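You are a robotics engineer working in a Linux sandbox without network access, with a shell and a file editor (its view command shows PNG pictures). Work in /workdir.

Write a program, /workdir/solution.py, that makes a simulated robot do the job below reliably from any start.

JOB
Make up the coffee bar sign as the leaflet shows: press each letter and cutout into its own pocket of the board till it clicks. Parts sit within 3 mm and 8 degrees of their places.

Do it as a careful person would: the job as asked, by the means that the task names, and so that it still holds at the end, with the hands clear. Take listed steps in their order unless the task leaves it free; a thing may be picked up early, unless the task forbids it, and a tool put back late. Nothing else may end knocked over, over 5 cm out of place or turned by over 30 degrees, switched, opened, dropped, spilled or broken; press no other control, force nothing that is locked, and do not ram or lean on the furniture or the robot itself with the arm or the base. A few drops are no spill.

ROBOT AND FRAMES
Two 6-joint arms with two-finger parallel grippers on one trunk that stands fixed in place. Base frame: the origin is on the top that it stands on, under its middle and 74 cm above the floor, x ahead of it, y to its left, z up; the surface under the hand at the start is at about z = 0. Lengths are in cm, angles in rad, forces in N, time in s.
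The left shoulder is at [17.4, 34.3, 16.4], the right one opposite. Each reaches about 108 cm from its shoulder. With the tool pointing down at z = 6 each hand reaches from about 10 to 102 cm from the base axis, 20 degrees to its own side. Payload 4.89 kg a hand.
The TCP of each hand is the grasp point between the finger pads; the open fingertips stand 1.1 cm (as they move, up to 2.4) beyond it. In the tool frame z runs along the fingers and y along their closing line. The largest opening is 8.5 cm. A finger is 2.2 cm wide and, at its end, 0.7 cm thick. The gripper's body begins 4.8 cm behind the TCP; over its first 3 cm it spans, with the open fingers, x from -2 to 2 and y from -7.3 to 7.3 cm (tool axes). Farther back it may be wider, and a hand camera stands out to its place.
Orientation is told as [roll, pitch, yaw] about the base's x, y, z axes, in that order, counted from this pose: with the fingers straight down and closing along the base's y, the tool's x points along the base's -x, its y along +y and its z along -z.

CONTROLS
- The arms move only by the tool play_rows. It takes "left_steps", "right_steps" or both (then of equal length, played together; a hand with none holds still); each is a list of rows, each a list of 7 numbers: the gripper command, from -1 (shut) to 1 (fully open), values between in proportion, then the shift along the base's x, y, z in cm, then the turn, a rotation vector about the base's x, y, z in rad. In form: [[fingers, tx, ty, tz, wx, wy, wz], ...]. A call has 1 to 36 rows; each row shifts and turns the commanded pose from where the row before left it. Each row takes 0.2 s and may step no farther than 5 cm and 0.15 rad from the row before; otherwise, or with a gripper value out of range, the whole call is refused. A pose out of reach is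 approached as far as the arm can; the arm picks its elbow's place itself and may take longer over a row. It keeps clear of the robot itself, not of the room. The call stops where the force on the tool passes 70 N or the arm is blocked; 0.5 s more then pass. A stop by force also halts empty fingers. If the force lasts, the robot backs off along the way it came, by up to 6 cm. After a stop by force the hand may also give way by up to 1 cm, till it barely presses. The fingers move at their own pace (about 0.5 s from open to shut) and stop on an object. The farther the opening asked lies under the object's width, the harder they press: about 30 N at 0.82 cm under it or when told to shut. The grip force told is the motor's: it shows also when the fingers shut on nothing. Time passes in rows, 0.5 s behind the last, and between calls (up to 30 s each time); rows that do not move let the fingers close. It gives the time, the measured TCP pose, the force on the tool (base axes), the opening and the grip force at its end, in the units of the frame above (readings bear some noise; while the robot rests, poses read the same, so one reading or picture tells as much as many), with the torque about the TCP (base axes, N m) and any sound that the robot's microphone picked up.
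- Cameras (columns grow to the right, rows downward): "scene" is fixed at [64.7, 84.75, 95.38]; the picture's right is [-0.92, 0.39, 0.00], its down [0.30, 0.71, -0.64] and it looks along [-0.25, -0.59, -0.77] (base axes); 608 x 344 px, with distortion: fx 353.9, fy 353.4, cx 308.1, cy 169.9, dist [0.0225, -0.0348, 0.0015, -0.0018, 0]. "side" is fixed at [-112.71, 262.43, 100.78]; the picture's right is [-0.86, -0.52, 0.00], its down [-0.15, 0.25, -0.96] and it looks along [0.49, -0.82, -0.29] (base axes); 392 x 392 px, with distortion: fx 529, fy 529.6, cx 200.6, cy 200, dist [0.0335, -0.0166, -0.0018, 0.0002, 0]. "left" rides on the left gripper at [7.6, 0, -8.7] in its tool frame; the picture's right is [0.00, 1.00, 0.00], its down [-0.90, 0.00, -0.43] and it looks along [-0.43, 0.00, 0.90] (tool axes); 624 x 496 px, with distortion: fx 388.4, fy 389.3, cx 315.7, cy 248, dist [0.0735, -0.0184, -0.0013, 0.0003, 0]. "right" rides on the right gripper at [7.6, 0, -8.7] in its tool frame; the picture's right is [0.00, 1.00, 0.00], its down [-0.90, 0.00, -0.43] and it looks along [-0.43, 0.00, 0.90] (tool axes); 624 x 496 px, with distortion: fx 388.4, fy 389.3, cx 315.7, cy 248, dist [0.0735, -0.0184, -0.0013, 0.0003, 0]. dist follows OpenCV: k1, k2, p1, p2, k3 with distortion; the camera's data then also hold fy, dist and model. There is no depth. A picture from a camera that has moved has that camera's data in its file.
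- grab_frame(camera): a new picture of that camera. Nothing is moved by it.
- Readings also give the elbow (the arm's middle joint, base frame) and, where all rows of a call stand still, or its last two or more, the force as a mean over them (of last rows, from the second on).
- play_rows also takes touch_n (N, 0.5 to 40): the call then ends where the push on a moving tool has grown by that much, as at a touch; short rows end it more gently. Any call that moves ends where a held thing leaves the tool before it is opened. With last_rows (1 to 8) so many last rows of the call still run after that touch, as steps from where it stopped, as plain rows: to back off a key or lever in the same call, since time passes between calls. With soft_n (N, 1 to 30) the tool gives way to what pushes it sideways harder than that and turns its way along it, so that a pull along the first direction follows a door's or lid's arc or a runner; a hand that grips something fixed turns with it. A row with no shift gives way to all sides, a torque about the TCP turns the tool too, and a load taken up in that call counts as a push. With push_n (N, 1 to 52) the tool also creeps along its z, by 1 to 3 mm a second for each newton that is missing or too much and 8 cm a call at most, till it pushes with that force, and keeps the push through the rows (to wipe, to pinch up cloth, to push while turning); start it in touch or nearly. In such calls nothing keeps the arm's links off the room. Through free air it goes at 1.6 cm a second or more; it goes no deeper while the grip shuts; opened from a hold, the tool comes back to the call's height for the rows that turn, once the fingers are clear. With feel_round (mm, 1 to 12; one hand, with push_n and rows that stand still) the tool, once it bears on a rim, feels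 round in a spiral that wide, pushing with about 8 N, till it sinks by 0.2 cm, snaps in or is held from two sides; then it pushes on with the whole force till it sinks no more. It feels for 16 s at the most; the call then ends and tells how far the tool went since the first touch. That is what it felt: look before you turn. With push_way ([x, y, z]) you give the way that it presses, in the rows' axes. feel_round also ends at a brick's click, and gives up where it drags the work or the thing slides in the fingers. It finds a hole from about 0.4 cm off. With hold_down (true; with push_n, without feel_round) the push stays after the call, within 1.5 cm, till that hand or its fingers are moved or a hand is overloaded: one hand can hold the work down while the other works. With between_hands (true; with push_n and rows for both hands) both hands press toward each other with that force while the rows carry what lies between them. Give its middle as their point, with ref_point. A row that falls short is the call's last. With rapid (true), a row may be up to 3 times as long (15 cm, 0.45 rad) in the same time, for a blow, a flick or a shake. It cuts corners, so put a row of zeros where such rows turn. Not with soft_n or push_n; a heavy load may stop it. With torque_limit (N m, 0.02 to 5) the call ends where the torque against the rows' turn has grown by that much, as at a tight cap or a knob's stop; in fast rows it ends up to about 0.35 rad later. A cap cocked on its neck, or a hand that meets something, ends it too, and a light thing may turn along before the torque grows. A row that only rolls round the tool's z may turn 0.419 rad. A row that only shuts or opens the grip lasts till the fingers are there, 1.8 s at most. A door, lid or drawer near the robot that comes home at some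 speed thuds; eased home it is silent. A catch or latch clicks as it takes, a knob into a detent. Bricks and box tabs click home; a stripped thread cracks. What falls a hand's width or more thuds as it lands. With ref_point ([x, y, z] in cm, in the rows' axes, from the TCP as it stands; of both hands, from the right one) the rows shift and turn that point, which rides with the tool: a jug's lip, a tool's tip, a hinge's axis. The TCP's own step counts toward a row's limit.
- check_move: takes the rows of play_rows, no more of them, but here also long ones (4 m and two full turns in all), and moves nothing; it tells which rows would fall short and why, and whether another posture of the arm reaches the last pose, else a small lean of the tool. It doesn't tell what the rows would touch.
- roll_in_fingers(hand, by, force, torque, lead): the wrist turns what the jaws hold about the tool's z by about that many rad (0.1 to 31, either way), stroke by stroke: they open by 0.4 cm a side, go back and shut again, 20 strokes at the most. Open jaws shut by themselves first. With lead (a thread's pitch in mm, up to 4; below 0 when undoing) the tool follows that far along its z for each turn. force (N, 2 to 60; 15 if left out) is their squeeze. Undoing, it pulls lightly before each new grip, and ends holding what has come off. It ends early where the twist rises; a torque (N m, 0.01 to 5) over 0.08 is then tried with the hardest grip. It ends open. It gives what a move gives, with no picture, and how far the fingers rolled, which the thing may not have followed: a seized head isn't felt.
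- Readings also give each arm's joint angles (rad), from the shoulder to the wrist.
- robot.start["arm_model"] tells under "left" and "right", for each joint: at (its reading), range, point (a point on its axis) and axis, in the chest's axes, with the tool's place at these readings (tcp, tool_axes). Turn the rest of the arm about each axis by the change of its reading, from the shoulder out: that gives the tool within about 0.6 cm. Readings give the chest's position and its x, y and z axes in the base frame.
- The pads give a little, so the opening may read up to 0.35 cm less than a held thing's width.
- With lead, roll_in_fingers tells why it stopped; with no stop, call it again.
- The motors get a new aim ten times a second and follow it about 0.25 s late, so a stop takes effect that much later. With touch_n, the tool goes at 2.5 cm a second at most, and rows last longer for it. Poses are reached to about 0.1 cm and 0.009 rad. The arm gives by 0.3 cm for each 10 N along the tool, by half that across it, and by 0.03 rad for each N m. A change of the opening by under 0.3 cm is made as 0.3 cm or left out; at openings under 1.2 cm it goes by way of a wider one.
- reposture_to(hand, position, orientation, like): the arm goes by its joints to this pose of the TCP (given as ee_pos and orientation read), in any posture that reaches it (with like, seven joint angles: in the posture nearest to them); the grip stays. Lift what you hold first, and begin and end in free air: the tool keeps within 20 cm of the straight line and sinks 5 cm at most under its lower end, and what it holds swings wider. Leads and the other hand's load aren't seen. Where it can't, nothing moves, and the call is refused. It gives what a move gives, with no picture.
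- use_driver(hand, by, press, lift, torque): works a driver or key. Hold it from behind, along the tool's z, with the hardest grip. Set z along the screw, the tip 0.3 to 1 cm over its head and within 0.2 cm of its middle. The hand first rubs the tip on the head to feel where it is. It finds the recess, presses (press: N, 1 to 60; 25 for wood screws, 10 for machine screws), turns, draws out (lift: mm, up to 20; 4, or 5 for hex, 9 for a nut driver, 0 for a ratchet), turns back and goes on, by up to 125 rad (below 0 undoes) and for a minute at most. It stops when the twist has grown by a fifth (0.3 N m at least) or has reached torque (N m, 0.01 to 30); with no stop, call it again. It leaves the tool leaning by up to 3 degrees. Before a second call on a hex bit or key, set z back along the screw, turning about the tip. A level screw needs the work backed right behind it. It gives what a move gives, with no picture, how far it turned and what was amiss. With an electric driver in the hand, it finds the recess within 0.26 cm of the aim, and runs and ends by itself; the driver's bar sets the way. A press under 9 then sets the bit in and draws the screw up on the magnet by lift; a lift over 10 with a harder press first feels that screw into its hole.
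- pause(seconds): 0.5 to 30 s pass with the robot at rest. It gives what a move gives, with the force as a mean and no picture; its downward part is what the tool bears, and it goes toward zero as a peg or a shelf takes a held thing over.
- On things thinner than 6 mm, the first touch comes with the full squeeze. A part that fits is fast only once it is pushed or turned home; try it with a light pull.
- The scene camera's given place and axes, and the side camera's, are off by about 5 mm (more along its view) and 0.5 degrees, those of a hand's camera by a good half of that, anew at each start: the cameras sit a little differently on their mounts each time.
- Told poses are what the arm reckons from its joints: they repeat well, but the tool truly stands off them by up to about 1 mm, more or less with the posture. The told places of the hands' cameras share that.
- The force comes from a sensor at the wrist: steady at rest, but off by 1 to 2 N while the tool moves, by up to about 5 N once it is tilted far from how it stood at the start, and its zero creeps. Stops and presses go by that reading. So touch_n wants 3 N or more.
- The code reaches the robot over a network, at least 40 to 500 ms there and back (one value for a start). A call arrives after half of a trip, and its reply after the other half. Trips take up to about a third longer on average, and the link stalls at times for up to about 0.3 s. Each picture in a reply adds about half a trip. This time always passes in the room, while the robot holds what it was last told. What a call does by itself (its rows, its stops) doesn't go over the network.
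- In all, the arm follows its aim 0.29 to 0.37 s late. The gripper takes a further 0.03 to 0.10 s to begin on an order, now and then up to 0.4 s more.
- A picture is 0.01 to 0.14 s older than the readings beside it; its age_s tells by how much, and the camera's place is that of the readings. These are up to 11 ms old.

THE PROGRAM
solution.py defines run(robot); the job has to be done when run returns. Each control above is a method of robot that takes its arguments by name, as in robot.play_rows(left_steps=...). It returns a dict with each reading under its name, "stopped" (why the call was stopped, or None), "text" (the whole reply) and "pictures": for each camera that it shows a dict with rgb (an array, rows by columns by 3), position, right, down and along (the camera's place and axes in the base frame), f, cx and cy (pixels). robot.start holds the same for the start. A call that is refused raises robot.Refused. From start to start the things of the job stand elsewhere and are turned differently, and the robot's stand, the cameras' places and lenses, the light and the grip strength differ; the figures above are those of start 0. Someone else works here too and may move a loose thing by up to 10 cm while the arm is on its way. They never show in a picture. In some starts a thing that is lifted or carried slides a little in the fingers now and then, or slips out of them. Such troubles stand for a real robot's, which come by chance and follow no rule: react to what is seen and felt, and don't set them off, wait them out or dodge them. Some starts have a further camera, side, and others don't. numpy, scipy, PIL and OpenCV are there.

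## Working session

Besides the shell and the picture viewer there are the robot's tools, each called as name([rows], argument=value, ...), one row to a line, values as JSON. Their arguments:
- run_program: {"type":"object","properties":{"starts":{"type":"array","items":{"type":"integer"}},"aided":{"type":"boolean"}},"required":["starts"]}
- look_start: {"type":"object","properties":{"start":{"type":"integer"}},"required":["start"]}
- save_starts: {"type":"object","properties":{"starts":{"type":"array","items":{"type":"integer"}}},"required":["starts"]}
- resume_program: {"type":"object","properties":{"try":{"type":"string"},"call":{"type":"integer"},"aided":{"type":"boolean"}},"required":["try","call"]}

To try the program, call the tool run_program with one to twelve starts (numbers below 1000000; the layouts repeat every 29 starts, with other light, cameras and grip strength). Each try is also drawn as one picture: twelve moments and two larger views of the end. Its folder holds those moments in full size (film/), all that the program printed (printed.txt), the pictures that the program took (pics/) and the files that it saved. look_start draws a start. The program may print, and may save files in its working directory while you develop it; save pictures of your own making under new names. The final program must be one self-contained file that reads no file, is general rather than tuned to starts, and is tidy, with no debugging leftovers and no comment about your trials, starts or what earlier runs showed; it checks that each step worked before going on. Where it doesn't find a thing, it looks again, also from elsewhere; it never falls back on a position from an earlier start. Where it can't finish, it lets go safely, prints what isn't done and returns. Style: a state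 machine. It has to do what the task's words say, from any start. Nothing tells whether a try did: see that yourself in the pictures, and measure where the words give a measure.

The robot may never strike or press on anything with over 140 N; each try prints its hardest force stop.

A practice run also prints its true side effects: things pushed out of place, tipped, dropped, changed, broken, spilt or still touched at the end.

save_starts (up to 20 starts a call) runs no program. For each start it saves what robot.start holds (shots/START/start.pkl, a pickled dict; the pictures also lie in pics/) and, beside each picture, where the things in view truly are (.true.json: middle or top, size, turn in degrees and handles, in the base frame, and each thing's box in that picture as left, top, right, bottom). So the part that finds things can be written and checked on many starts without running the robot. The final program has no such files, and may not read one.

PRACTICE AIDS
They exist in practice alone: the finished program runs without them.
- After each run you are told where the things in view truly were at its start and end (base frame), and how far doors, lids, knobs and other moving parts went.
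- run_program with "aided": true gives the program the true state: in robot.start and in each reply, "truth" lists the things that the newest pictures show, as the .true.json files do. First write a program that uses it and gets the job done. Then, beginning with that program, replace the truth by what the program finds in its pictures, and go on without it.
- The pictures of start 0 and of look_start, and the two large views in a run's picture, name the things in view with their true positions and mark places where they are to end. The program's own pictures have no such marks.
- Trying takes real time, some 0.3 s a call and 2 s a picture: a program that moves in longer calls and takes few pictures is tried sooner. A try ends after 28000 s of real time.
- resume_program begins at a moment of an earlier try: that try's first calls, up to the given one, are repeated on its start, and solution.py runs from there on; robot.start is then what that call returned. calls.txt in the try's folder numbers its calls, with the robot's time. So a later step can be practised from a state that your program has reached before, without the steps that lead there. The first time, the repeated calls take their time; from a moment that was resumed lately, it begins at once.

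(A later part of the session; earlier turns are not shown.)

```bash
cd /workdir && ls && wc -l src/*.py && cat build.py ed.py && cat src/p0*.py src/p1*.py
```

```text
ba.pkl
ba.py
build.py
dbg1.py
dbg2.py
dbg3.py
dv.py
ed.py
fake.py
geo.py
hv.py
lay.py
lg.sh
lib.py
mont.py
pics
runs
shapes0.py
shots
solution.py
src
src_v1
start0
sv.py
t1.py
t2.py
t_kin.py
t_lab.py
t_plan.py
t_probe.py
t_probe2.py
t_see.py
t_see2.py
truths.py
v
xlib.py
    71 src/dev_log.py
    23 src/dev_probe.py
    27 src/dev_survey.py
    75 src/p0_head.py
   223 src/p1_shapes.py
   125 src/p2_arm.py
   179 src/p3_room.py
    85 src/p4_view.py
   414 src/p5_see.py
   162 src/p6_hands.py
    86 src/p7_scout.py
   200 src/p8_plan.py
   405 src/p9_job.py
  2075 total
import glob,sys
parts=sorted(glob.glob('/workdir/src/p[0-9]*.py'))
src=''.join(open(f).read() for f in parts)
open('/workdir/lib.py','w').write(src)
if len(sys.argv)>1:
    extra='' if sys.argv[1]=='final' else open(f'/workdir/src/{sys.argv[1]}.py').read()
    open('/workdir/solution.py','w').write(src+extra)
print(len(src.split('\n')),'lines')
def sub(f, old, new, count=1):
    f = '/workdir/src/' + f; s = open(f).read()
    assert s.count(old) >= 1, (f, old[:60])
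    if count == 1: assert s.count(old) == 1, (f, old[:60], s.count(old))
    open(f, 'w').write(s.replace(old, new))
def between(f, a, b, new):
    f = '/workdir/src/' + f; s = open(f).read(); i = s.index(a); j = s.index(b, i) if b else len(s)
    open(f, 'w').write(s[:i] + new + s[j:])
"""Makes up the coffee bar sign: every letter and cutout is pressed into its pocket.

Lengths are in cm, angles in rad, forces in N. A pose is a 4 x 4 matrix in the base frame.
"""
import itertools
import re

import cv2
import numpy as np
from scipy.optimize import least_squares
from scipy.spatial import ConvexHull
from scipy.spatial.transform import Rotation


# ---------------------------------------------------------------- poses

UP = np.array([0, 0, 1.0])


def pose_of(position=(0, 0, 0), rotvec=(0, 0, 0)):
    pose = np.eye(4)
    pose[:3, :3] = Rotation.from_rotvec(rotvec).as_matrix()
    pose[:3, 3] = position
    return pose


def flat_pose(x, y, z, yaw=0.0):
    return pose_of((x, y, z), (0, 0, yaw))


def inverse(pose):
    out = np.eye(4)
    out[:3, :3] = pose[:3, :3].T
    out[:3, 3] = -pose[:3, :3].T @ pose[:3, 3]
    return out


def moved(pose, points):
    return np.asarray(points, float) @ pose[:3, :3].T + pose[:3, 3]


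def shifted(pose, shift):
    out = np.array(pose)
    out[..., :3, 3] += shift
    return out


def step_between(start, goal):
    """Shift and rotation vector, in the base's axes, that lead from one pose to another."""
    turn = Rotation.from_matrix(goal[:3, :3] @ start[:3, :3].T).as_rotvec()
    return np.r_[goal[:3, 3] - start[:3, 3], turn]


def stepped(pose, step):
    out = shifted(pose, step[:3])
    out[:3, :3] = Rotation.from_rotvec(step[3:]).as_matrix() @ pose[:3, :3]
    return out


def gap(a, b):
    """Distance and angle between two poses."""
    step = step_between(a, b)
    return np.linalg.norm(step[:3]), np.linalg.norm(step[3:])


def yaw_of(pose):
    return np.arctan2(pose[1, 0], pose[0, 0])


def direction(degrees):
    return np.array([np.cos(np.radians(degrees)), np.sin(np.radians(degrees)), 0])


def unit(v):
    return v / np.maximum(np.linalg.norm(v, axis=-1, keepdims=True), 1e-9)


# ---------------------------------------------------------------- the kit

THICK = 1.9                     # of every letter and cutout
BOARD_SIZE = (31.0, 23.0, 1.8)
POCKET_DEPTH = 0.5
POCKET_PLAY = 0.08


def bounding_planes(corners):
    """Planes (normal, offset) round a convex body; the largest gives a lower bound of a distance."""
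    cube = np.array([d for d in itertools.product((-1, 0, 1), repeat=3) if any(d)], float)
    normals = np.vstack([ConvexHull(corners).equations[:, :3], unit(cube)])
    normals = unit(np.unique(normals.round(4), axis=0))
    return np.c_[normals, -(corners @ normals.T).max(0)]


def lifted(ring, z):
    return np.c_[ring, np.full(len(ring), z)]


def outward(ring):
    """The outward normal of each side of a counter-clockwise ring."""
    along = unit(np.roll(ring, -1, 0) - ring)
    return np.c_[along[:, 1], -along[:, 0]]


def grown(ring, by):
    after = outward(ring)
    before = np.roll(after, 1, 0)
    return ring + by * (before + after) / (1 + (before * after).sum(1))[:, None]


def along_ring(ring, spacing, trim=0.1):
    """Points spread over a ring's sides, each with its side's number."""
    points, sides = [], []
    for i, (a, b) in enumerate(zip(ring, np.roll(ring, -1, 0))):
        length = np.linalg.norm(b - a)
        count = max(1, round((length - 2 * trim) / spacing))
        share = (trim + (np.arange(count) + 0.5) / count * (length - 2 * trim)) / length
        points.append(a + share[:, None] * (b - a))
        sides += [i] * count
    return np.vstack(points), np.array(sides)


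class Prism:
    """A flat body: an outline with holes, `thick` high, its origin in the middle."""

    CELL = 0.04

    def __init__(self, rings, thick):
        self.rings = [np.array(ring, float) for ring in rings]
        self.half = thick / 2
        self.corners = np.vstack([lifted(self.rings[0], z) for z in (self.half, -self.half)])
        self.radius = np.linalg.norm(self.corners, axis=1).max()
        self.planes = bounding_planes(self.corners)
        size = int(2 * self.radius / self.CELL) + 2
        self.face = np.zeros((size, size), np.uint8)
        cv2.fillPoly(self.face, [np.int32((ring + self.radius) / self.CELL) for ring in self.rings], 1)

    def contains(self, points):
        cell = np.clip((points[..., :2] + self.radius) / self.CELL, 0, len(self.face) - 1).astype(int)
        return (self.face[cell[..., 1], cell[..., 0]] > 0) & (np.abs(points[..., 2]) < self.half)


class Kind(Prism):
    """A sort of part. A grip is (closing direction in degrees, x, y, width); the first one leaves the
    fingers room between the neighbours on the board. `mirrors` are the directions about which it can be
    turned over and still look the same; it clicks only face up, though."""

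    def __init__(self, name, colour, rings, grips, mirrors=(), half_turn=False):
        super().__init__(rings, THICK)
        self.name, self.colour = name, colour
        self.turns = [np.eye(4)] + [flat_pose(0, 0, 0, np.pi)] * half_turn
        self.mirrors = [pose_of(rotvec=np.pi * direction(degrees)) for degrees in mirrors]
        self.symmetries = self.turns + self.mirrors
        self.grips = [(direction(degrees), np.array([x, y, 0.0]), width) for degrees, x, y, width in grips]
        self.grips.append((UP, np.zeros(3), THICK))
        self.rests = self._resting_poses()
        self.all_rests = [rest @ turn for rest in self.rests for turn in self.symmetries]
        slim = np.ptp(self.rings[0][:, 1]) < THICK
        self.usual_rests = [self.rests[0], self.rests[-1]] if slim else self.rests[:1]
        self.edges = self._edge_samples()

    def _resting_poses(self):
        """The ways in which it can lie on z = 0 that look different, face up first."""
        rows, cols = np.nonzero(self.face)
        weight = np.array([cols.mean(), rows.mean()]) * self.CELL - self.radius
        hull = self.rings[0][ConvexHull(self.rings[0]).vertices]
        downs = [-UP, UP]
        for a, b, normal in zip(hull, np.roll(hull, -1, 0), outward(hull)):
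            along = unit(b - a)
            if min((weight - a) @ along, (b - weight) @ along) > 0.1 * (a - weight) @ normal:
                downs.append(np.r_[normal, 0])
        rests = []
        for down in downs:
            if any(-rest[2, :3] @ turn[:3, :3] @ down > 0.999 for rest in rests for turn in self.symmetries):
                continue
            axis = np.cross(UP, down) if down[2] == 0 else direction(0)
            rests.append(pose_of((0, 0, (self.corners @ down).max()), axis * np.arccos(-down[2])))
        return rests

    def _edge_samples(self):
        """Rows of (point, direction, normal of one face, normal of the other) along the sharp edges."""
        rows = []
        for ring in self.rings:
            normal = lifted(outward(ring), 0)
            points, sides = along_ring(ring, 0.22)
            for up in (UP, -UP):
                rows += [(p, np.cross(up, normal[i]), up, normal[i])
                         for p, i in zip(lifted(points, up[2] * self.half), sides)]
            for corner, before, after in zip(ring, np.roll(normal, 1, 0), normal):
                if np.cross(before, after)[2] > 0:
                    rows += [(np.r_[corner, z], UP, before, after) for z in np.linspace(-0.75, 0.75, 7)]
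        return np.array(rows, float)

    def nearest(self, pose, to):
        """Of the poses that look like this one, that which is turned least from another."""
        return max((pose @ turn for turn in self.symmetries), key=lambda p: (p[:3, :3] * to[:3, :3]).sum())

    def gap(self, a, b):
        return gap(self.nearest(a, b), b)

    def rests_near(self, pose):
        return sorted(self.all_rests, key=lambda rest: -rest[2, :3] @ pose[2, :3])

    def settled(self, pose):
        """The nearest pose in which it lies on the table."""
        rest = self.rests_near(pose)[0]
        turn = pose[:3, :3] @ rest[:3, :3].T
        return flat_pose(*pose[:2, 3], 0, np.arctan2(turn[1, 0] - turn[0, 1], turn[0, 0] + turn[1, 1])) @ rest


def ellipse(a, b, degrees, corners=16):
    t = np.arange(corners) * 2 * np.pi / corners
    return moved(flat_pose(0, 0, 0, np.radians(degrees)), np.c_[a * np.cos(t), b * np.sin(t), 0 * t])[:, :2]


KINDS = {kind.name: kind for kind in [
    Kind("C", "cream", [[(-1.8, -1.5), (-.9, -2.4), (1.8, -2.4), (1.8, -1.42), (-.5, -1.42), (-.82, -1.1),
                         (-.82, 1.1), (-.5, 1.42), (1.8, 1.42), (1.8, 2.4), (-.9, 2.4), (-1.8, 1.5)]],
         [(90, 0.1, 0, 4.8), (0, 0, 1.3, 3.6)], mirrors=[0]),
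    Kind("O", "cream", [[(-1.8, -1.5), (-.9, -2.4), (.9, -2.4), (1.8, -1.5), (1.8, 1.5), (.9, 2.4), (-.9, 2.4),
                         (-1.8, 1.5)],
                        [(-.82, -1.1), (-.82, 1.1), (-.5, 1.42), (.5, 1.42), (.82, 1.1), (.82, -1.1), (.5, -1.42),
                         (-.5, -1.42)]],
         [(90, 0, 0, 4.8), (0, 0, 0, 3.6)], mirrors=[0, 90], half_turn=True),
    Kind("F", "cream", [[(-1.8, -2.4), (-.82, -2.4), (-.82, -.48), (1.2, -.48), (1.2, .48), (-.82, .48),
                         (-.82, 1.42), (1.8, 1.42), (1.8, 2.4), (-1.8, 2.4)]],
         [(90, -0.9, 0, 4.8), (0, 0, 1.4, 3.6), (0, -1.31, -1.75, 0.98)]),
    Kind("E", "cream", [[(-1.8, -2.4), (1.8, -2.4), (1.8, -1.42), (-.82, -1.42), (-.82, -.48), (1.2, -.48),
                         (1.2, .48), (-.82, .48), (-.82, 1.42), (1.8, 1.42), (1.8, 2.4), (-1.8, 2.4)]],
         [(90, -0.2, 0, 4.8), (0, 0, 1.4, 3.6)], mirrors=[0]),
    Kind("B", "yellow", [[(-1.8, -2.4), (1, -2.4), (1.8, -1.6), (1.8, -.55), (1.3, .05), (1.7, .6), (1.7, 1.7),
                          (1, 2.4), (-1.8, 2.4)],
                         [(-.82, -1.44), (-.82, -.48), (.75, -.48), (.75, -1.44)],
                         [(-.82, .48), (-.82, 1.44), (.75, 1.44), (.75, .48)]],
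         [(90, -0.2, 0, 4.8), (0, 0, -0.7, 3.6)]),
    Kind("A", "yellow", [[(-1.8, -2.4), (-.82, -2.4), (-.82, -1), (.82, -1), (.82, -2.4), (1.8, -2.4), (1.8, 1.4),
                          (.8, 2.4), (-.8, 2.4), (-1.8, 1.4)],
                         [(-.82, 0), (-.82, 1.05), (-.42, 1.44), (.42, 1.44), (.82, 1.05), (.82, 0)]],
         [(90, 0, 0, 4.8), (0, 0, 0, 3.6)], mirrors=[90]),
    Kind("R", "yellow", [[(-1.8, -2.4), (-.82, -2.4), (-.82, -.5), (-.08, -.5), (.72, -2.4), (1.76, -2.4),
                          (.98, -.42), (1.8, .3), (1.8, 1.6), (1, 2.4), (-1.8, 2.4)],
                         [(-.82, .48), (-.82, 1.44), (.85, 1.44), (.85, .48)]],
         [(90, -0.7, 0, 4.8), (0, 0, 0.6, 3.6)]),
    Kind("cup", "red", [[(-2.9, 1.9), (-2.75, -.4), (-2.25, -1.4), (-1.5, -1.9), (.3, -1.9), (.95, -1.45),
                         (1.25, -.8), (2.3, -.7), (2.9, -.1), (2.9, .85), (2.4, 1.4), (1.66, 1.4), (1.68, 1.9)],
                        [(1.55, -.15), (1.55, .8), (2.1, .8), (2.35, .55), (2.35, .15), (2.1, -.15)]],
         [(90, -0.5, 0, 3.8), (0, 0.03, 0.3, 5.75)]),
    Kind("saucer", "red", [[(-2.8, .6), (-2.55, -.05), (-1.8, -.6), (1.8, -.6), (2.55, -.05), (2.8, .6)]],
         [(0, 0, 0.1, 5.6), (90, 0, 0, 1.2)], mirrors=[90]),
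    Kind("steam", "blue", [[(-.78, -.72), (-.17, -1.8), (.55, -1.38), (.18, -.7), (.78, .72), (.17, 1.8),
                            (-.55, 1.38), (-.18, .7)]],
         [(87, 0, 0, 3.6), (-8, 0, 0, 1.4)], half_turn=True),
    Kind("bean", "brown", [ellipse(1.8, 1.25, 30)],
         [(120, 0, 0, 2.5), (30, 0, 0, 3.6)], mirrors=[30, 120], half_turn=True),
]}

# The pockets (kind, x, y on the board) in the order of the leaflet's steps.
POCKETS = [(KINDS[name], x, y) for name, x, y in [
    ("C", -11.5, 7.2), ("O", -6.9, 7.2), ("F", -2.3, 7.2),
    ("F", 2.3, 7.2), ("E", 6.9, 7.2), ("E", 11.5, 7.2),
    ("B", -11.5, -0.4), ("A", -6.9, -0.4), ("R", -2.3, -0.4),
    ("cup", 8.81, -5.8), ("saucer", 8.2, -9.1),
    ("steam", 5.5, 0), ("steam", 8.2, 0), ("steam", 10.9, 0),
    ("bean", -10, -7.3), ("bean", -4, -7.3)]]
POCKET_RIMS = [grown(kind.rings[0], POCKET_PLAY) + (x, y) for kind, x, y in POCKETS]
BOARD = Prism([np.array([(-1, -1), (1, -1), (1, 1), (-1, 1)]) * BOARD_SIZE[:2] / 2], BOARD_SIZE[2])


def seat_pose(board, pocket):
    """Where a part lies once it has clicked into that pocket."""
    _, x, y = POCKETS[pocket]
    return board @ pose_of((x, y, BOARD.half - POCKET_DEPTH + THICK / 2))


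class Solid:
    """A convex obstacle."""

    def __init__(self, corners):
        self.corners = np.array(corners, float)
        self.radius = np.linalg.norm(self.corners, axis=1).max()
        self.planes = bounding_planes(self.corners)


# The leaflet leans on a prop. Its origin is the middle of the foot edge; x points away from the reader.
LEAFLET_WIDTH, LEAFLET_LENGTH, LEAFLET_LEAN = 42.6, 30.4, np.radians(30)
LEAFLET = Solid([(x, y, z) for y in (-LEAFLET_WIDTH / 2, LEAFLET_WIDTH / 2) for x, z in
                 [(0, 0), (LEAFLET_LENGTH * np.sin(LEAFLET_LEAN), LEAFLET_LENGTH * np.cos(LEAFLET_LEAN)), (19.5, 0)]])
# Its nine pictures as (brightness, corners in cm from the middle of the foot edge); the paper is 1.
LEAFLET_PICTURES = [(0.3 if shift < 0 else 0.6, np.array([(-4.05, 19.8), (3, 18.55), (4.1, 23.2), (-2.9, 24.7)]) + (shift, 0))
                    for shift in (-13.35, 0, 13.35)] + [
    (0.6, [(-17.8, 11.1), (-10.2, 9.8), (-9.1, 14.8), (-16.7, 16)]), (0.6, [(-6.6, 11.1), (2.6, 9.6), (4.3, 16.2), (-6.6, 16.2)]),
    (0.6, [(6.9, 9.5), (16.1, 9.5), (17.6, 15.7), (6.9, 16.2)]), (0.6, [(-16.9, 2.3), (-6.7, 0.8), (-6.7, 7.4), (-15.7, 7.3)]),
    (0.3, [(-5.3, 2.7), (4, 1.1), (5.5, 7.1), (-3.9, 8.7)]), (0.3, [(8.9, 1.1), (18.1, 1.1), (18.1, 7.9), (8.9, 7.9)])]

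# The robot's mast between the arms: foot, plate and pole.
MAST = [Solid(np.vstack([lifted(ellipse(r, r, 0), z) for r, z in ((5.3, 0), (5.3, 4.4), (4.5, 8.6))])),
        Solid(list(itertools.product((-11, 7.5), (-2.8, 2.8), (8.5, 10.7)))),
        Solid([(x - 0.19 * h, y, 10 + h) for x in (-3.5, 2) for y in (-2, 2) for h in (0, 90)])]
CAMERA_BODY = Solid(list(itertools.product((-4, 4), repeat=3)))
```

```bash
cd /workdir && cat src/p2*.py src/p3*.py src/p4*.py
```

```text
# ---------------------------------------------------------------- the arms

UPPER_ARM, FOREARM, WRIST_LINK, WRIST_TO_TCP = 42.5, 39.2, 10.0, 24.2
SHOULDER_HEIGHT, TOOL_OFFSET = 16.4, 13.4
FULL_OPENING = 8.5
CAMERA_IN_TOOL = pose_of((7.6, 0, -8.7), (0, -0.445, 0)) @ flat_pose(0, 0, 0, np.pi / 2)


def fingertip(opening):
    """How far the fingertips stand beyond the TCP."""
    return np.sqrt(5.67 ** 2 - (opening / 2 - 0.55) ** 2) - 3.2


def gripper_balls(opening):
    """The fingers' ends and the rest of the hand as rows of (x, y, z, radius) in the tool frame."""
    tip, y = fingertip(opening), opening / 2
    pads = [(x, y + 0.38, tip - z, 0.38) for x in (-0.72, 0, 0.72) for z in (0.42, 1.0)]
    backs = [(x, y + 0.75, tip - z, 0.75) for x in (-0.45, 0.45) for z in (1.3, 2.2, 3.2)]
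    knuckles = [(0, y + 1.4, tip - 5, 1.9), (0, 3.6 + y * 0.35, tip - 7, 2.3), (0, 4.2 + y * 0.25, -7.5, 2.4)]
    body = [(0, 0, -7.5, 3.9), (0, 0, -11.5, 4.4), (0, 0, -16, 4.6), (-4.2, 0, -10.2, 3.0), (4.8, 0, -11.5, 2.0),
            (8, -1, -10, 2.6), (8, 1, -10, 2.6)]
    fingers, knuckles = np.array(pads + backs), np.array(knuckles)
    mirror = (1, -1, 1, 1)
    return np.vstack([fingers, fingers * mirror]), np.vstack([knuckles, knuckles * mirror, body])


class Arm:
    """One arm. A posture is (heading, reach, height, pitch, lean, roll): the turn of the first joint, the
    TCP's place in the arm's upright plane, and the tool's three angles. Methods take arrays of them."""

    # radii of the balls that link_centres() places: foot, shoulder, upper arm, elbow, forearm, wrist
    LINK_RADII = np.array([7.7, 6.5, 6.8] + [6.9] * 2 + [5.4] * 6 + [6.9, 6.5, 6.2] + [4.5] * 7 + [5.0] * 6)
    MOVING, ROOT, FORE, WRIST = slice(3, 27), slice(0, 11), slice(14, 22), slice(23, 27)

    def __init__(self, name, model):
        self.name = name
        self.base = np.r_[model["point"][0][:2], 0.0]
        self.side = np.sign(self.base[1])
        limits = np.delete(np.array(model["range"]), 2, 0)
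        self.low, self.high = limits[:, 0] + 0.06, limits[:, 1] - 0.06
        self.low[2], self.high[2] = 0.35, min(self.high[2], 2.76)     # the elbow neither straight nor shut
        self.parked = np.array([0, 38.0, 52.0, 0.2, 0, 0])

    def _axes(self, heading):
        cos, sin, zero = np.cos(heading), np.sin(heading), np.zeros_like(heading)
        return np.stack([cos, sin, zero], -1), self.side * np.stack([sin, -cos, zero], -1)

    def _frame(self, posture):
        heading, _, _, pitch, lean, _ = np.moveaxis(posture, -1, 0)
        ahead, inward = self._axes(heading)
        pitch, lean = pitch[..., None], lean[..., None]
        link = np.cos(pitch) * ahead - np.sin(pitch) * UP
        tool = -np.cos(lean) * (np.sin(pitch) * ahead + np.cos(pitch) * UP) - np.sin(lean) * inward
        return ahead, inward, link, tool

    def pose(self, posture):
        ahead, inward, link, tool = self._frame(posture)
        roll = -self.side * posture[..., 5:]
        x = -np.cos(roll) * link + np.sin(roll) * np.cross(link, tool)
        tcp = (self.base + posture[..., 1:2] * ahead + posture[..., 2:3] * UP
               + (TOOL_OFFSET - WRIST_TO_TCP * np.sin(posture[..., 4:5])) * inward)
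        pose = np.zeros(posture.shape[:-1] + (4, 4))
        pose[..., :3, :], pose[..., 3, 3] = np.stack([x, np.cross(tool, x), tool, tcp], -1), 1
        return pose

    def posture(self, pose):
        x, tool, tcp = pose[..., :3, 0], pose[..., :3, 2], pose[..., :3, 3] - self.base
        wrist = tcp - WRIST_TO_TCP * tool
        offset = np.arcsin(TOOL_OFFSET / np.maximum(np.hypot(wrist[..., 0], wrist[..., 1]), TOOL_OFFSET))
        heading = np.arctan2(wrist[..., 1], wrist[..., 0]) + self.side * offset
        ahead, inward = self._axes(heading)
        pitch = np.arctan2(-(tool * ahead).sum(-1), -tool[..., 2])
        lean = -np.arcsin(np.clip((tool * inward).sum(-1), -1, 1))
        link = np.cos(pitch)[..., None] * ahead - np.sin(pitch)[..., None] * UP
        roll = -self.side * np.arctan2((x * np.cross(link, tool)).sum(-1), -(x * link).sum(-1))
        return np.stack([heading, (tcp * ahead).sum(-1), tcp[..., 2], pitch, lean, roll], -1)

    def joints(self, posture):
        heading, reach, height, pitch, lean, roll = np.moveaxis(posture, -1, 0)
        back = WRIST_TO_TCP * np.cos(lean)
        u = reach + back * np.sin(pitch) - WRIST_LINK * np.cos(pitch)
        v = height + back * np.cos(pitch) + WRIST_LINK * np.sin(pitch) - SHOULDER_HEIGHT
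        bend = (u * u + v * v - UPPER_ARM ** 2 - FOREARM ** 2) / (2 * UPPER_ARM * FOREARM)
        elbow = np.arccos(np.clip(bend, -1, 1))
        shoulder = np.arctan2(u, v) - np.arctan2(FOREARM * np.sin(elbow), UPPER_ARM + FOREARM * np.cos(elbow))
        return np.stack([-self.side * heading, shoulder, elbow, shoulder + elbow - pitch, lean + np.pi / 2, roll], -1)

    def in_reach(self, posture):
        joints = self.joints(posture)
        wrist_ahead = posture[..., 1] + WRIST_TO_TCP * np.cos(posture[..., 4]) * np.sin(posture[..., 3])
        return (((joints > self.low) & (joints < self.high)).all(-1) & (wrist_ahead > 10)
                & (np.abs(posture[..., 4]) < 1.15))

    def link_centres(self, posture):
        ahead, inward, link, tool = self._frame(posture)
        joints = self.joints(posture)
        upper, fore = (np.sin(a)[..., None] * ahead + np.cos(a)[..., None] * UP
                       for a in (joints[..., 1], joints[..., 1] + joints[..., 2]))
        foot = self.base + 0 * ahead
        shoulder = foot + SHOULDER_HEIGHT * UP
        elbow = shoulder + UPPER_ARM * upper
        wrist = elbow + FOREARM * fore
        middle = wrist + TOOL_OFFSET * inward
        last = middle + WRIST_LINK * link
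        return np.stack([foot + UP, foot + 9 * UP, shoulder] + [shoulder + d * inward for d in (7.5, 14.5)]
                        + [shoulder + 13.8 * inward + d * upper for d in np.linspace(8, 35, 6)]
                        + [elbow + d * inward for d in (14.5, 7.5, 1)]
                        + [elbow + 0.7 * inward + d * fore for d in np.linspace(7, 34, 7)]
                        + [wrist, wrist + 6 * inward, middle - 2 * link, middle + 4 * link, last - 2 * tool,
                           last + 3.5 * tool], -2)

    def balls(self, posture, opening=FULL_OPENING):
        """The whole arm at one posture."""
        hand = np.vstack(gripper_balls(opening))
        return np.vstack([np.c_[self.link_centres(posture), self.LINK_RADII],
                          np.c_[moved(self.pose(posture), hand[:, :3]), hand[:, 3]]])


def ball_gaps(centres, radii, other_centres, other_radii):
    """For each posture, the least gap between two sets of balls."""
    squares = ((centres ** 2).sum(-1)[..., None] + (other_centres ** 2).sum(-1)[..., None, :]
               - 2 * centres @ np.swapaxes(other_centres, -1, -2))
    return (np.sqrt(np.maximum(squares, 0)) - radii[:, None] - other_radii).min((-1, -2))


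# ---------------------------------------------------------------- what stands where

ROW_SHIFT, ROW_TURN = 4.6, 0.14
BACK_WALL = 76.0
MARGIN = 0.7                    # kept from walls, the leaflet and the robot itself
ARM_MARGIN = 1.2                # kept from the arms on top of that


class Part:
    """A letter or cutout, with how well it fitted (0 to 1) the picture and from how far that was taken.
    Unless `face_known`, its pose may as well be one of those that look the same."""

    def __init__(self, kind, pose, quality=1.0, distance=30.0, face_known=False):
        self.kind, self.pose, self.quality, self.distance = kind, pose, quality, distance
        self.face_known = face_known

    def at(self, pose):
        return Part(self.kind, pose, face_known=self.face_known)

    def succeed(self, earlier):
        """Takes over what was known of the part when it lay elsewhere."""
        if earlier.kind is self.kind and earlier.face_known:
            self.pose, self.face_known = self.kind.nearest(self.pose, earlier.pose), True

    def turns(self):
        return self.kind.turns if self.face_known else self.kind.symmetries

    def flips(self):
        """How many quarter flips bring it to lie face up."""
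        return 1 - round(max((self.pose @ turn)[2, 2] for turn in self.turns()))

    def heights(self):
        z = moved(self.pose, self.kind.corners)[:, 2]
        return z.min(), z.max()

    def on_table(self):
        distance, angle = gap(self.pose, self.kind.settled(self.pose))
        return distance < 0.35 and angle < 0.15

    def sits_at(self, seat):
        distance, angle = self.kind.gap(self.pose, seat)
        return distance < 0.35 and angle < 0.15


def solid_gaps(body, pose, centres, radii):
    """For each set of balls, the least gap to a convex body."""
    gaps = np.linalg.norm(centres - pose[:3, 3], axis=-1) - body.radius - radii
    near = gaps < 3
    local = moved(inverse(pose), centres[near])
    gaps[near] = ((local @ body.planes[:, :3].T + body.planes[:, 3]).max(-1)
                  - np.broadcast_to(radii, near.shape)[near])
    return gaps.min(-1)


class Room:
    """What is known of the surroundings, and which postures and ways are free."""

    def __init__(self, arms, camera_places):
        self.arms = arms
        self.fixed = [(solid, np.eye(4)) for solid in MAST] + [(CAMERA_BODY, pose_of(p)) for p in camera_places]
        self.board = None
        self.leaflet = None
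        self.loose = []
        self.filled = set()
        self.fallen = set()     # kinds of which a part may lie in any way
        self.right_wall = -57.0
        self.barred = []        # (arm, posture) that turned out to be beyond reach

    def other(self, arm):
        return next(a for a in self.arms if a is not arm)

    def missing(self, kind):
        return sum(pocket[0] is kind for i, pocket in enumerate(POCKETS) if i not in self.filled)

    def seated(self):
        return [Part(POCKETS[i][0], seat_pose(self.board, i)) for i in sorted(self.filled)]

    def over_board(self, points, border=0.0):
        if self.board is None:
            return np.zeros(points.shape[:-1], bool)
        local = moved(inverse(self.board), points)
        return (np.abs(local[..., :2]) < np.array(BOARD_SIZE[:2]) / 2 + border).all(-1)

    def over_table(self, points):
        middle = 0 if self.board is None else self.board[1, 3]
        return (np.abs(points[..., 0] - 34) < 40) & (np.abs(points[..., 1] - middle) < 68)

    def low_things(self, but=None):
        things = [(part.kind, part.pose) for part in self.loose if part is not but]
        if self.board is not None:
            things += [(BOARD, self.board)] + [(part.kind, part.pose) for part in self.seated()]
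        return things

    def tall_things(self):
        return self.fixed + ([] if self.leaflet is None else [(LEAFLET, self.leaflet)])

    def travel_height(self):
        """Above this, nothing that lies on the table is met."""
        if self.leaflet is None:
            return 0.0
        return 0.9 + max([BOARD_SIZE[2] - POCKET_DEPTH + THICK] + [part.heights()[1] for part in self.loose])

    def clearance(self, arm, postures, opening, travelling=False, load=None, but=None, other=None):
        """For each posture the room to spare, below zero where it is blocked or out of reach.

        `load` holds the corners of a held part in the tool frame, `other` the other arm's posture."""
        spare = np.full(len(postures), -10.0)
        reached = arm.in_reach(postures)
        for barred_arm, posture in self.barred:
            reached &= (barred_arm is not arm) | (row_count(postures, posture) > 0.7)
        if not reached.any():
            return spare
        fingers, hand = gripper_balls(opening)
        carried = np.zeros((0, 4)) if load is None else np.c_[load, np.zeros(len(load))]
        balls = np.vstack([hand, fingers, carried])
        poses, links = arm.pose(postures[reached]), arm.link_centres(postures[reached])
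        tool = balls[:, :3] @ np.swapaxes(poses[:, :3, :3], 1, 2) + poses[:, None, :3, 3]
        centres = np.concatenate([links[:, arm.MOVING], tool], 1)
        radii = np.r_[arm.LINK_RADII[arm.MOVING], balls[:, 3]]
        second = self.other(arm)
        second = second.balls(second.parked if other is None else other)
        gaps = [(BACK_WALL - centres[..., 0] - radii).min(1), (centres[..., 1] - radii - self.right_wall).min(1),
                ball_gaps(centres, radii, second[:, :3], second[:, 3]) - ARM_MARGIN,
                ball_gaps(tool, balls[:, 3], links[:, arm.ROOT], arm.LINK_RADII[arm.ROOT]) - ARM_MARGIN,
                ball_gaps(tool, balls[:, 3], links[:, arm.FORE], arm.LINK_RADII[arm.FORE]),
                ball_gaps(links[:, arm.WRIST], arm.LINK_RADII[arm.WRIST], links[:, arm.ROOT],
                          arm.LINK_RADII[arm.ROOT])]
        gaps += [solid_gaps(body, pose, centres, radii) for body, pose in self.tall_things()]
        gaps = [np.min(gaps, 0) - MARGIN]
        if travelling:
            gaps.append((centres[..., 2] - radii).min(1) - self.travel_height())
        else:
            radii = radii + np.where(radii > 1, 0.4, 0.08)
            gaps.append((centres[..., 2] - radii).min(1))
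            gaps += [solid_gaps(body, pose, centres, radii) for body, pose in self.low_things(but)]
        spare[reached] = np.min(gaps, 0)
        return spare

    def route(self, arm, start, goal, opening, load=None, other=None):
        """Postures that lead freely from start to goal when passed straight, or None."""
        def spare(postures):
            return self.clearance(arm, postures, opening, True, load, other=other)

        ends = np.minimum(spare(np.array([start, goal])) - 0.05, 0)
        if ends[1] < -0.5:
            return None

        def free(way):
            for i, (a, b) in enumerate(zip(way, way[1:])):
                share = np.linspace(0, 1, 3 + int(3 * row_count(a, b)))
                allowed = np.minimum((i == 0) * ends[0] * (1 - share ** 2), (i == len(way) - 2) * ends[1] * share)
                if (spare(a + share[:, None] * (b - a)) < allowed).any():
                    return False
            return True

        if free([start, goal]):
            return [start, goal]
        random = np.random.default_rng(0)
        spread = np.array([0.3, 10, 10, 0.25, 0.25, 0.5])
        rise = np.array([0, 0, 1.0, 0, 0, 0])
        ways = [[start + a * rise, goal + b * rise] for a in (3, 10, 20, 32) for b in (3, 10, 20, 32)]
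        for size in np.linspace(0.2, 2.0, 500):
            shares = np.sort(random.random(1 + (random.random() < 0.6)) * 1.4 - 0.2).clip(0, 1)
            ways.append([start + s * (goal - start) + size * (random.normal(size=6) * spread + 6 * rise)
                         for s in shares])
        usable = iter(spare(np.array([via for way in ways for via in way])) > 0.3)
        ways = [[start, *way, goal] for way in ways if all([next(usable) for _ in way])]
        ways.sort(key=lambda way: sum(row_count(a, b) + 2 for a, b in zip(way, way[1:])))
        return next((way for way in ways if free(way)), None)


def row_count(a, b):
    """About how many rows the straight way between two postures takes."""
    d = b - a
    sweep = d[..., 0] * np.hypot((a[..., 1] + b[..., 1]) / 2, TOOL_OFFSET)
    shift = np.sqrt(sweep ** 2 + d[..., 1] ** 2 + d[..., 2] ** 2) + WRIST_TO_TCP * np.abs(d[..., 4])
    return np.maximum(shift / ROW_SHIFT, np.linalg.norm(d[..., [0, 3, 4, 5]], axis=-1) / ROW_TURN)


# ---------------------------------------------------------------- pictures

class View:
    """One picture of a hand camera. `mount` corrects the camera's told place; `hidden` marks the
    pixels in which the robot or the leaflet stands in front of the table."""

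    def __init__(self, picture, mount, balls, solids):
        self.rgb = picture["rgb"]
        self.height, self.width = self.rgb.shape[:2]
        self.told = pose_of(picture["position"])
        self.told[:3, :3] = Rotation.from_matrix(np.c_[picture["right"], picture["down"], picture["along"]]).as_matrix()
        self.camera = self.told @ mount
        self.focal = np.array([picture["f"], picture.get("fy", picture["f"])])
        self.centre = np.array([picture["cx"], picture["cy"]])
        self.dist = np.array(picture.get("dist", np.zeros(5)), float)
        self.hidden = np.zeros((self.height, self.width), np.uint8)
        for ball in balls:
            self.cover(self.hidden, ball[:3] + 1.08 * ball[3] * BALL_POINTS)
        for body, pose in solids:
            self.hide(body, pose)
        self.tones = None

    @property
    def eye(self):
        return self.camera[:3, 3]

    def scale(self, point):
        """Pixels for each cm."""
        return self.focal[0] / np.linalg.norm(point - self.eye)

    def balance(self, white):
        """Sets `tones`: per pixel the logs of red over green and blue over green, and of the brightness."""
        red, green, blue = cv2.split(np.log(cv2.GaussianBlur(self.rgb / np.float32(white), (0, 0), 0.8) + 10))
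        self.tones = cv2.merge([red - green, blue - green, (red + green + blue) / 3])

    def hide(self, body, pose):
        corners = moved(pose, body.corners)
        share = np.linspace(0, 1, 30 if body.radius > 5 else 1)[:, None, None, None]
        self.cover(self.hidden, (share * corners[:, None] + (1 - share) * corners).reshape(-1, 3))

    def cover(self, mask, points):
        """Marks the hull of these points in a mask."""
        local = (points - self.eye) @ self.camera[:3, :3]
        points = points[local[:, 2] > 0.6 * np.hypot(local[:, 0], local[:, 1])]
        if len(points) > 2:
            cv2.fillConvexPoly(mask, cv2.convexHull(np.int32(self.project(points))), 1)

    def project(self, points):
        local = (points - self.eye) @ self.camera[:3, :3]
        flat = local[..., :2] / np.maximum(local[..., 2:], 1e-3)
        flat /= np.maximum(np.linalg.norm(flat, axis=-1, keepdims=True) / 1.7, 1)
        x, y = flat[..., 0], flat[..., 1]
        k1, k2, p1, p2, k3 = self.dist
        r = x * x + y * y
        bounded = np.minimum(r, 1.3)
        radial = 1 + bounded * (k1 + bounded * (k2 + bounded * k3))
        return np.stack([x * radial + 2 * p1 * x * y + p2 * (r + 2 * x * x),
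                         y * radial + p1 * (r + 2 * y * y) + 2 * p2 * x * y], -1) * self.focal + self.centre

    def on_level(self, pixels, z):
        """Where the rays through these pixels meet a level plane."""
        matrix = np.vstack([np.c_[np.diag(self.focal), self.centre], (0, 0, 1)])
        flat = cv2.undistortPoints(np.reshape(pixels, (-1, 1, 2)).astype(float), matrix, self.dist)[:, 0]
        rays = np.c_[flat, np.ones(len(flat))] @ self.camera[:3, :3].T
        return self.eye + rays * ((z - self.eye[2]) / np.minimum(rays[:, 2], -1e-3))[:, None]

    def sample(self, image, pixels):
        pixels = pixels.astype(np.float32)
        return cv2.remap(image, pixels[..., 0], pixels[..., 1], cv2.INTER_LINEAR, borderMode=cv2.BORDER_REPLICATE)

    def flattened(self, image, middle, cells, cell):
        """A level patch of the room round a point, with x along its columns, and which of it is in sight."""
        x, y = np.meshgrid(*[(np.arange(n) - (n - 1) / 2) * cell for n in cells])
        pixels = self.project(middle + np.stack([x, y, 0 * x], -1))
        return self.sample(image, pixels), self.shows(pixels)

    def shows(self, pixels, border=2):
        u, v = np.moveaxis(np.rint(pixels).astype(int), -1, 0)
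        inside = (u >= border) & (u < self.width - border) & (v >= border) & (v < self.height - border)
        return inside & (self.hidden[v.clip(0, self.height - 1), u.clip(0, self.width - 1)] == 0)


BALL_POINTS = unit(np.array([d for d in itertools.product((-2, -1, 0, 1, 2), repeat=3) if max(np.abs(d)) == 2]))
```

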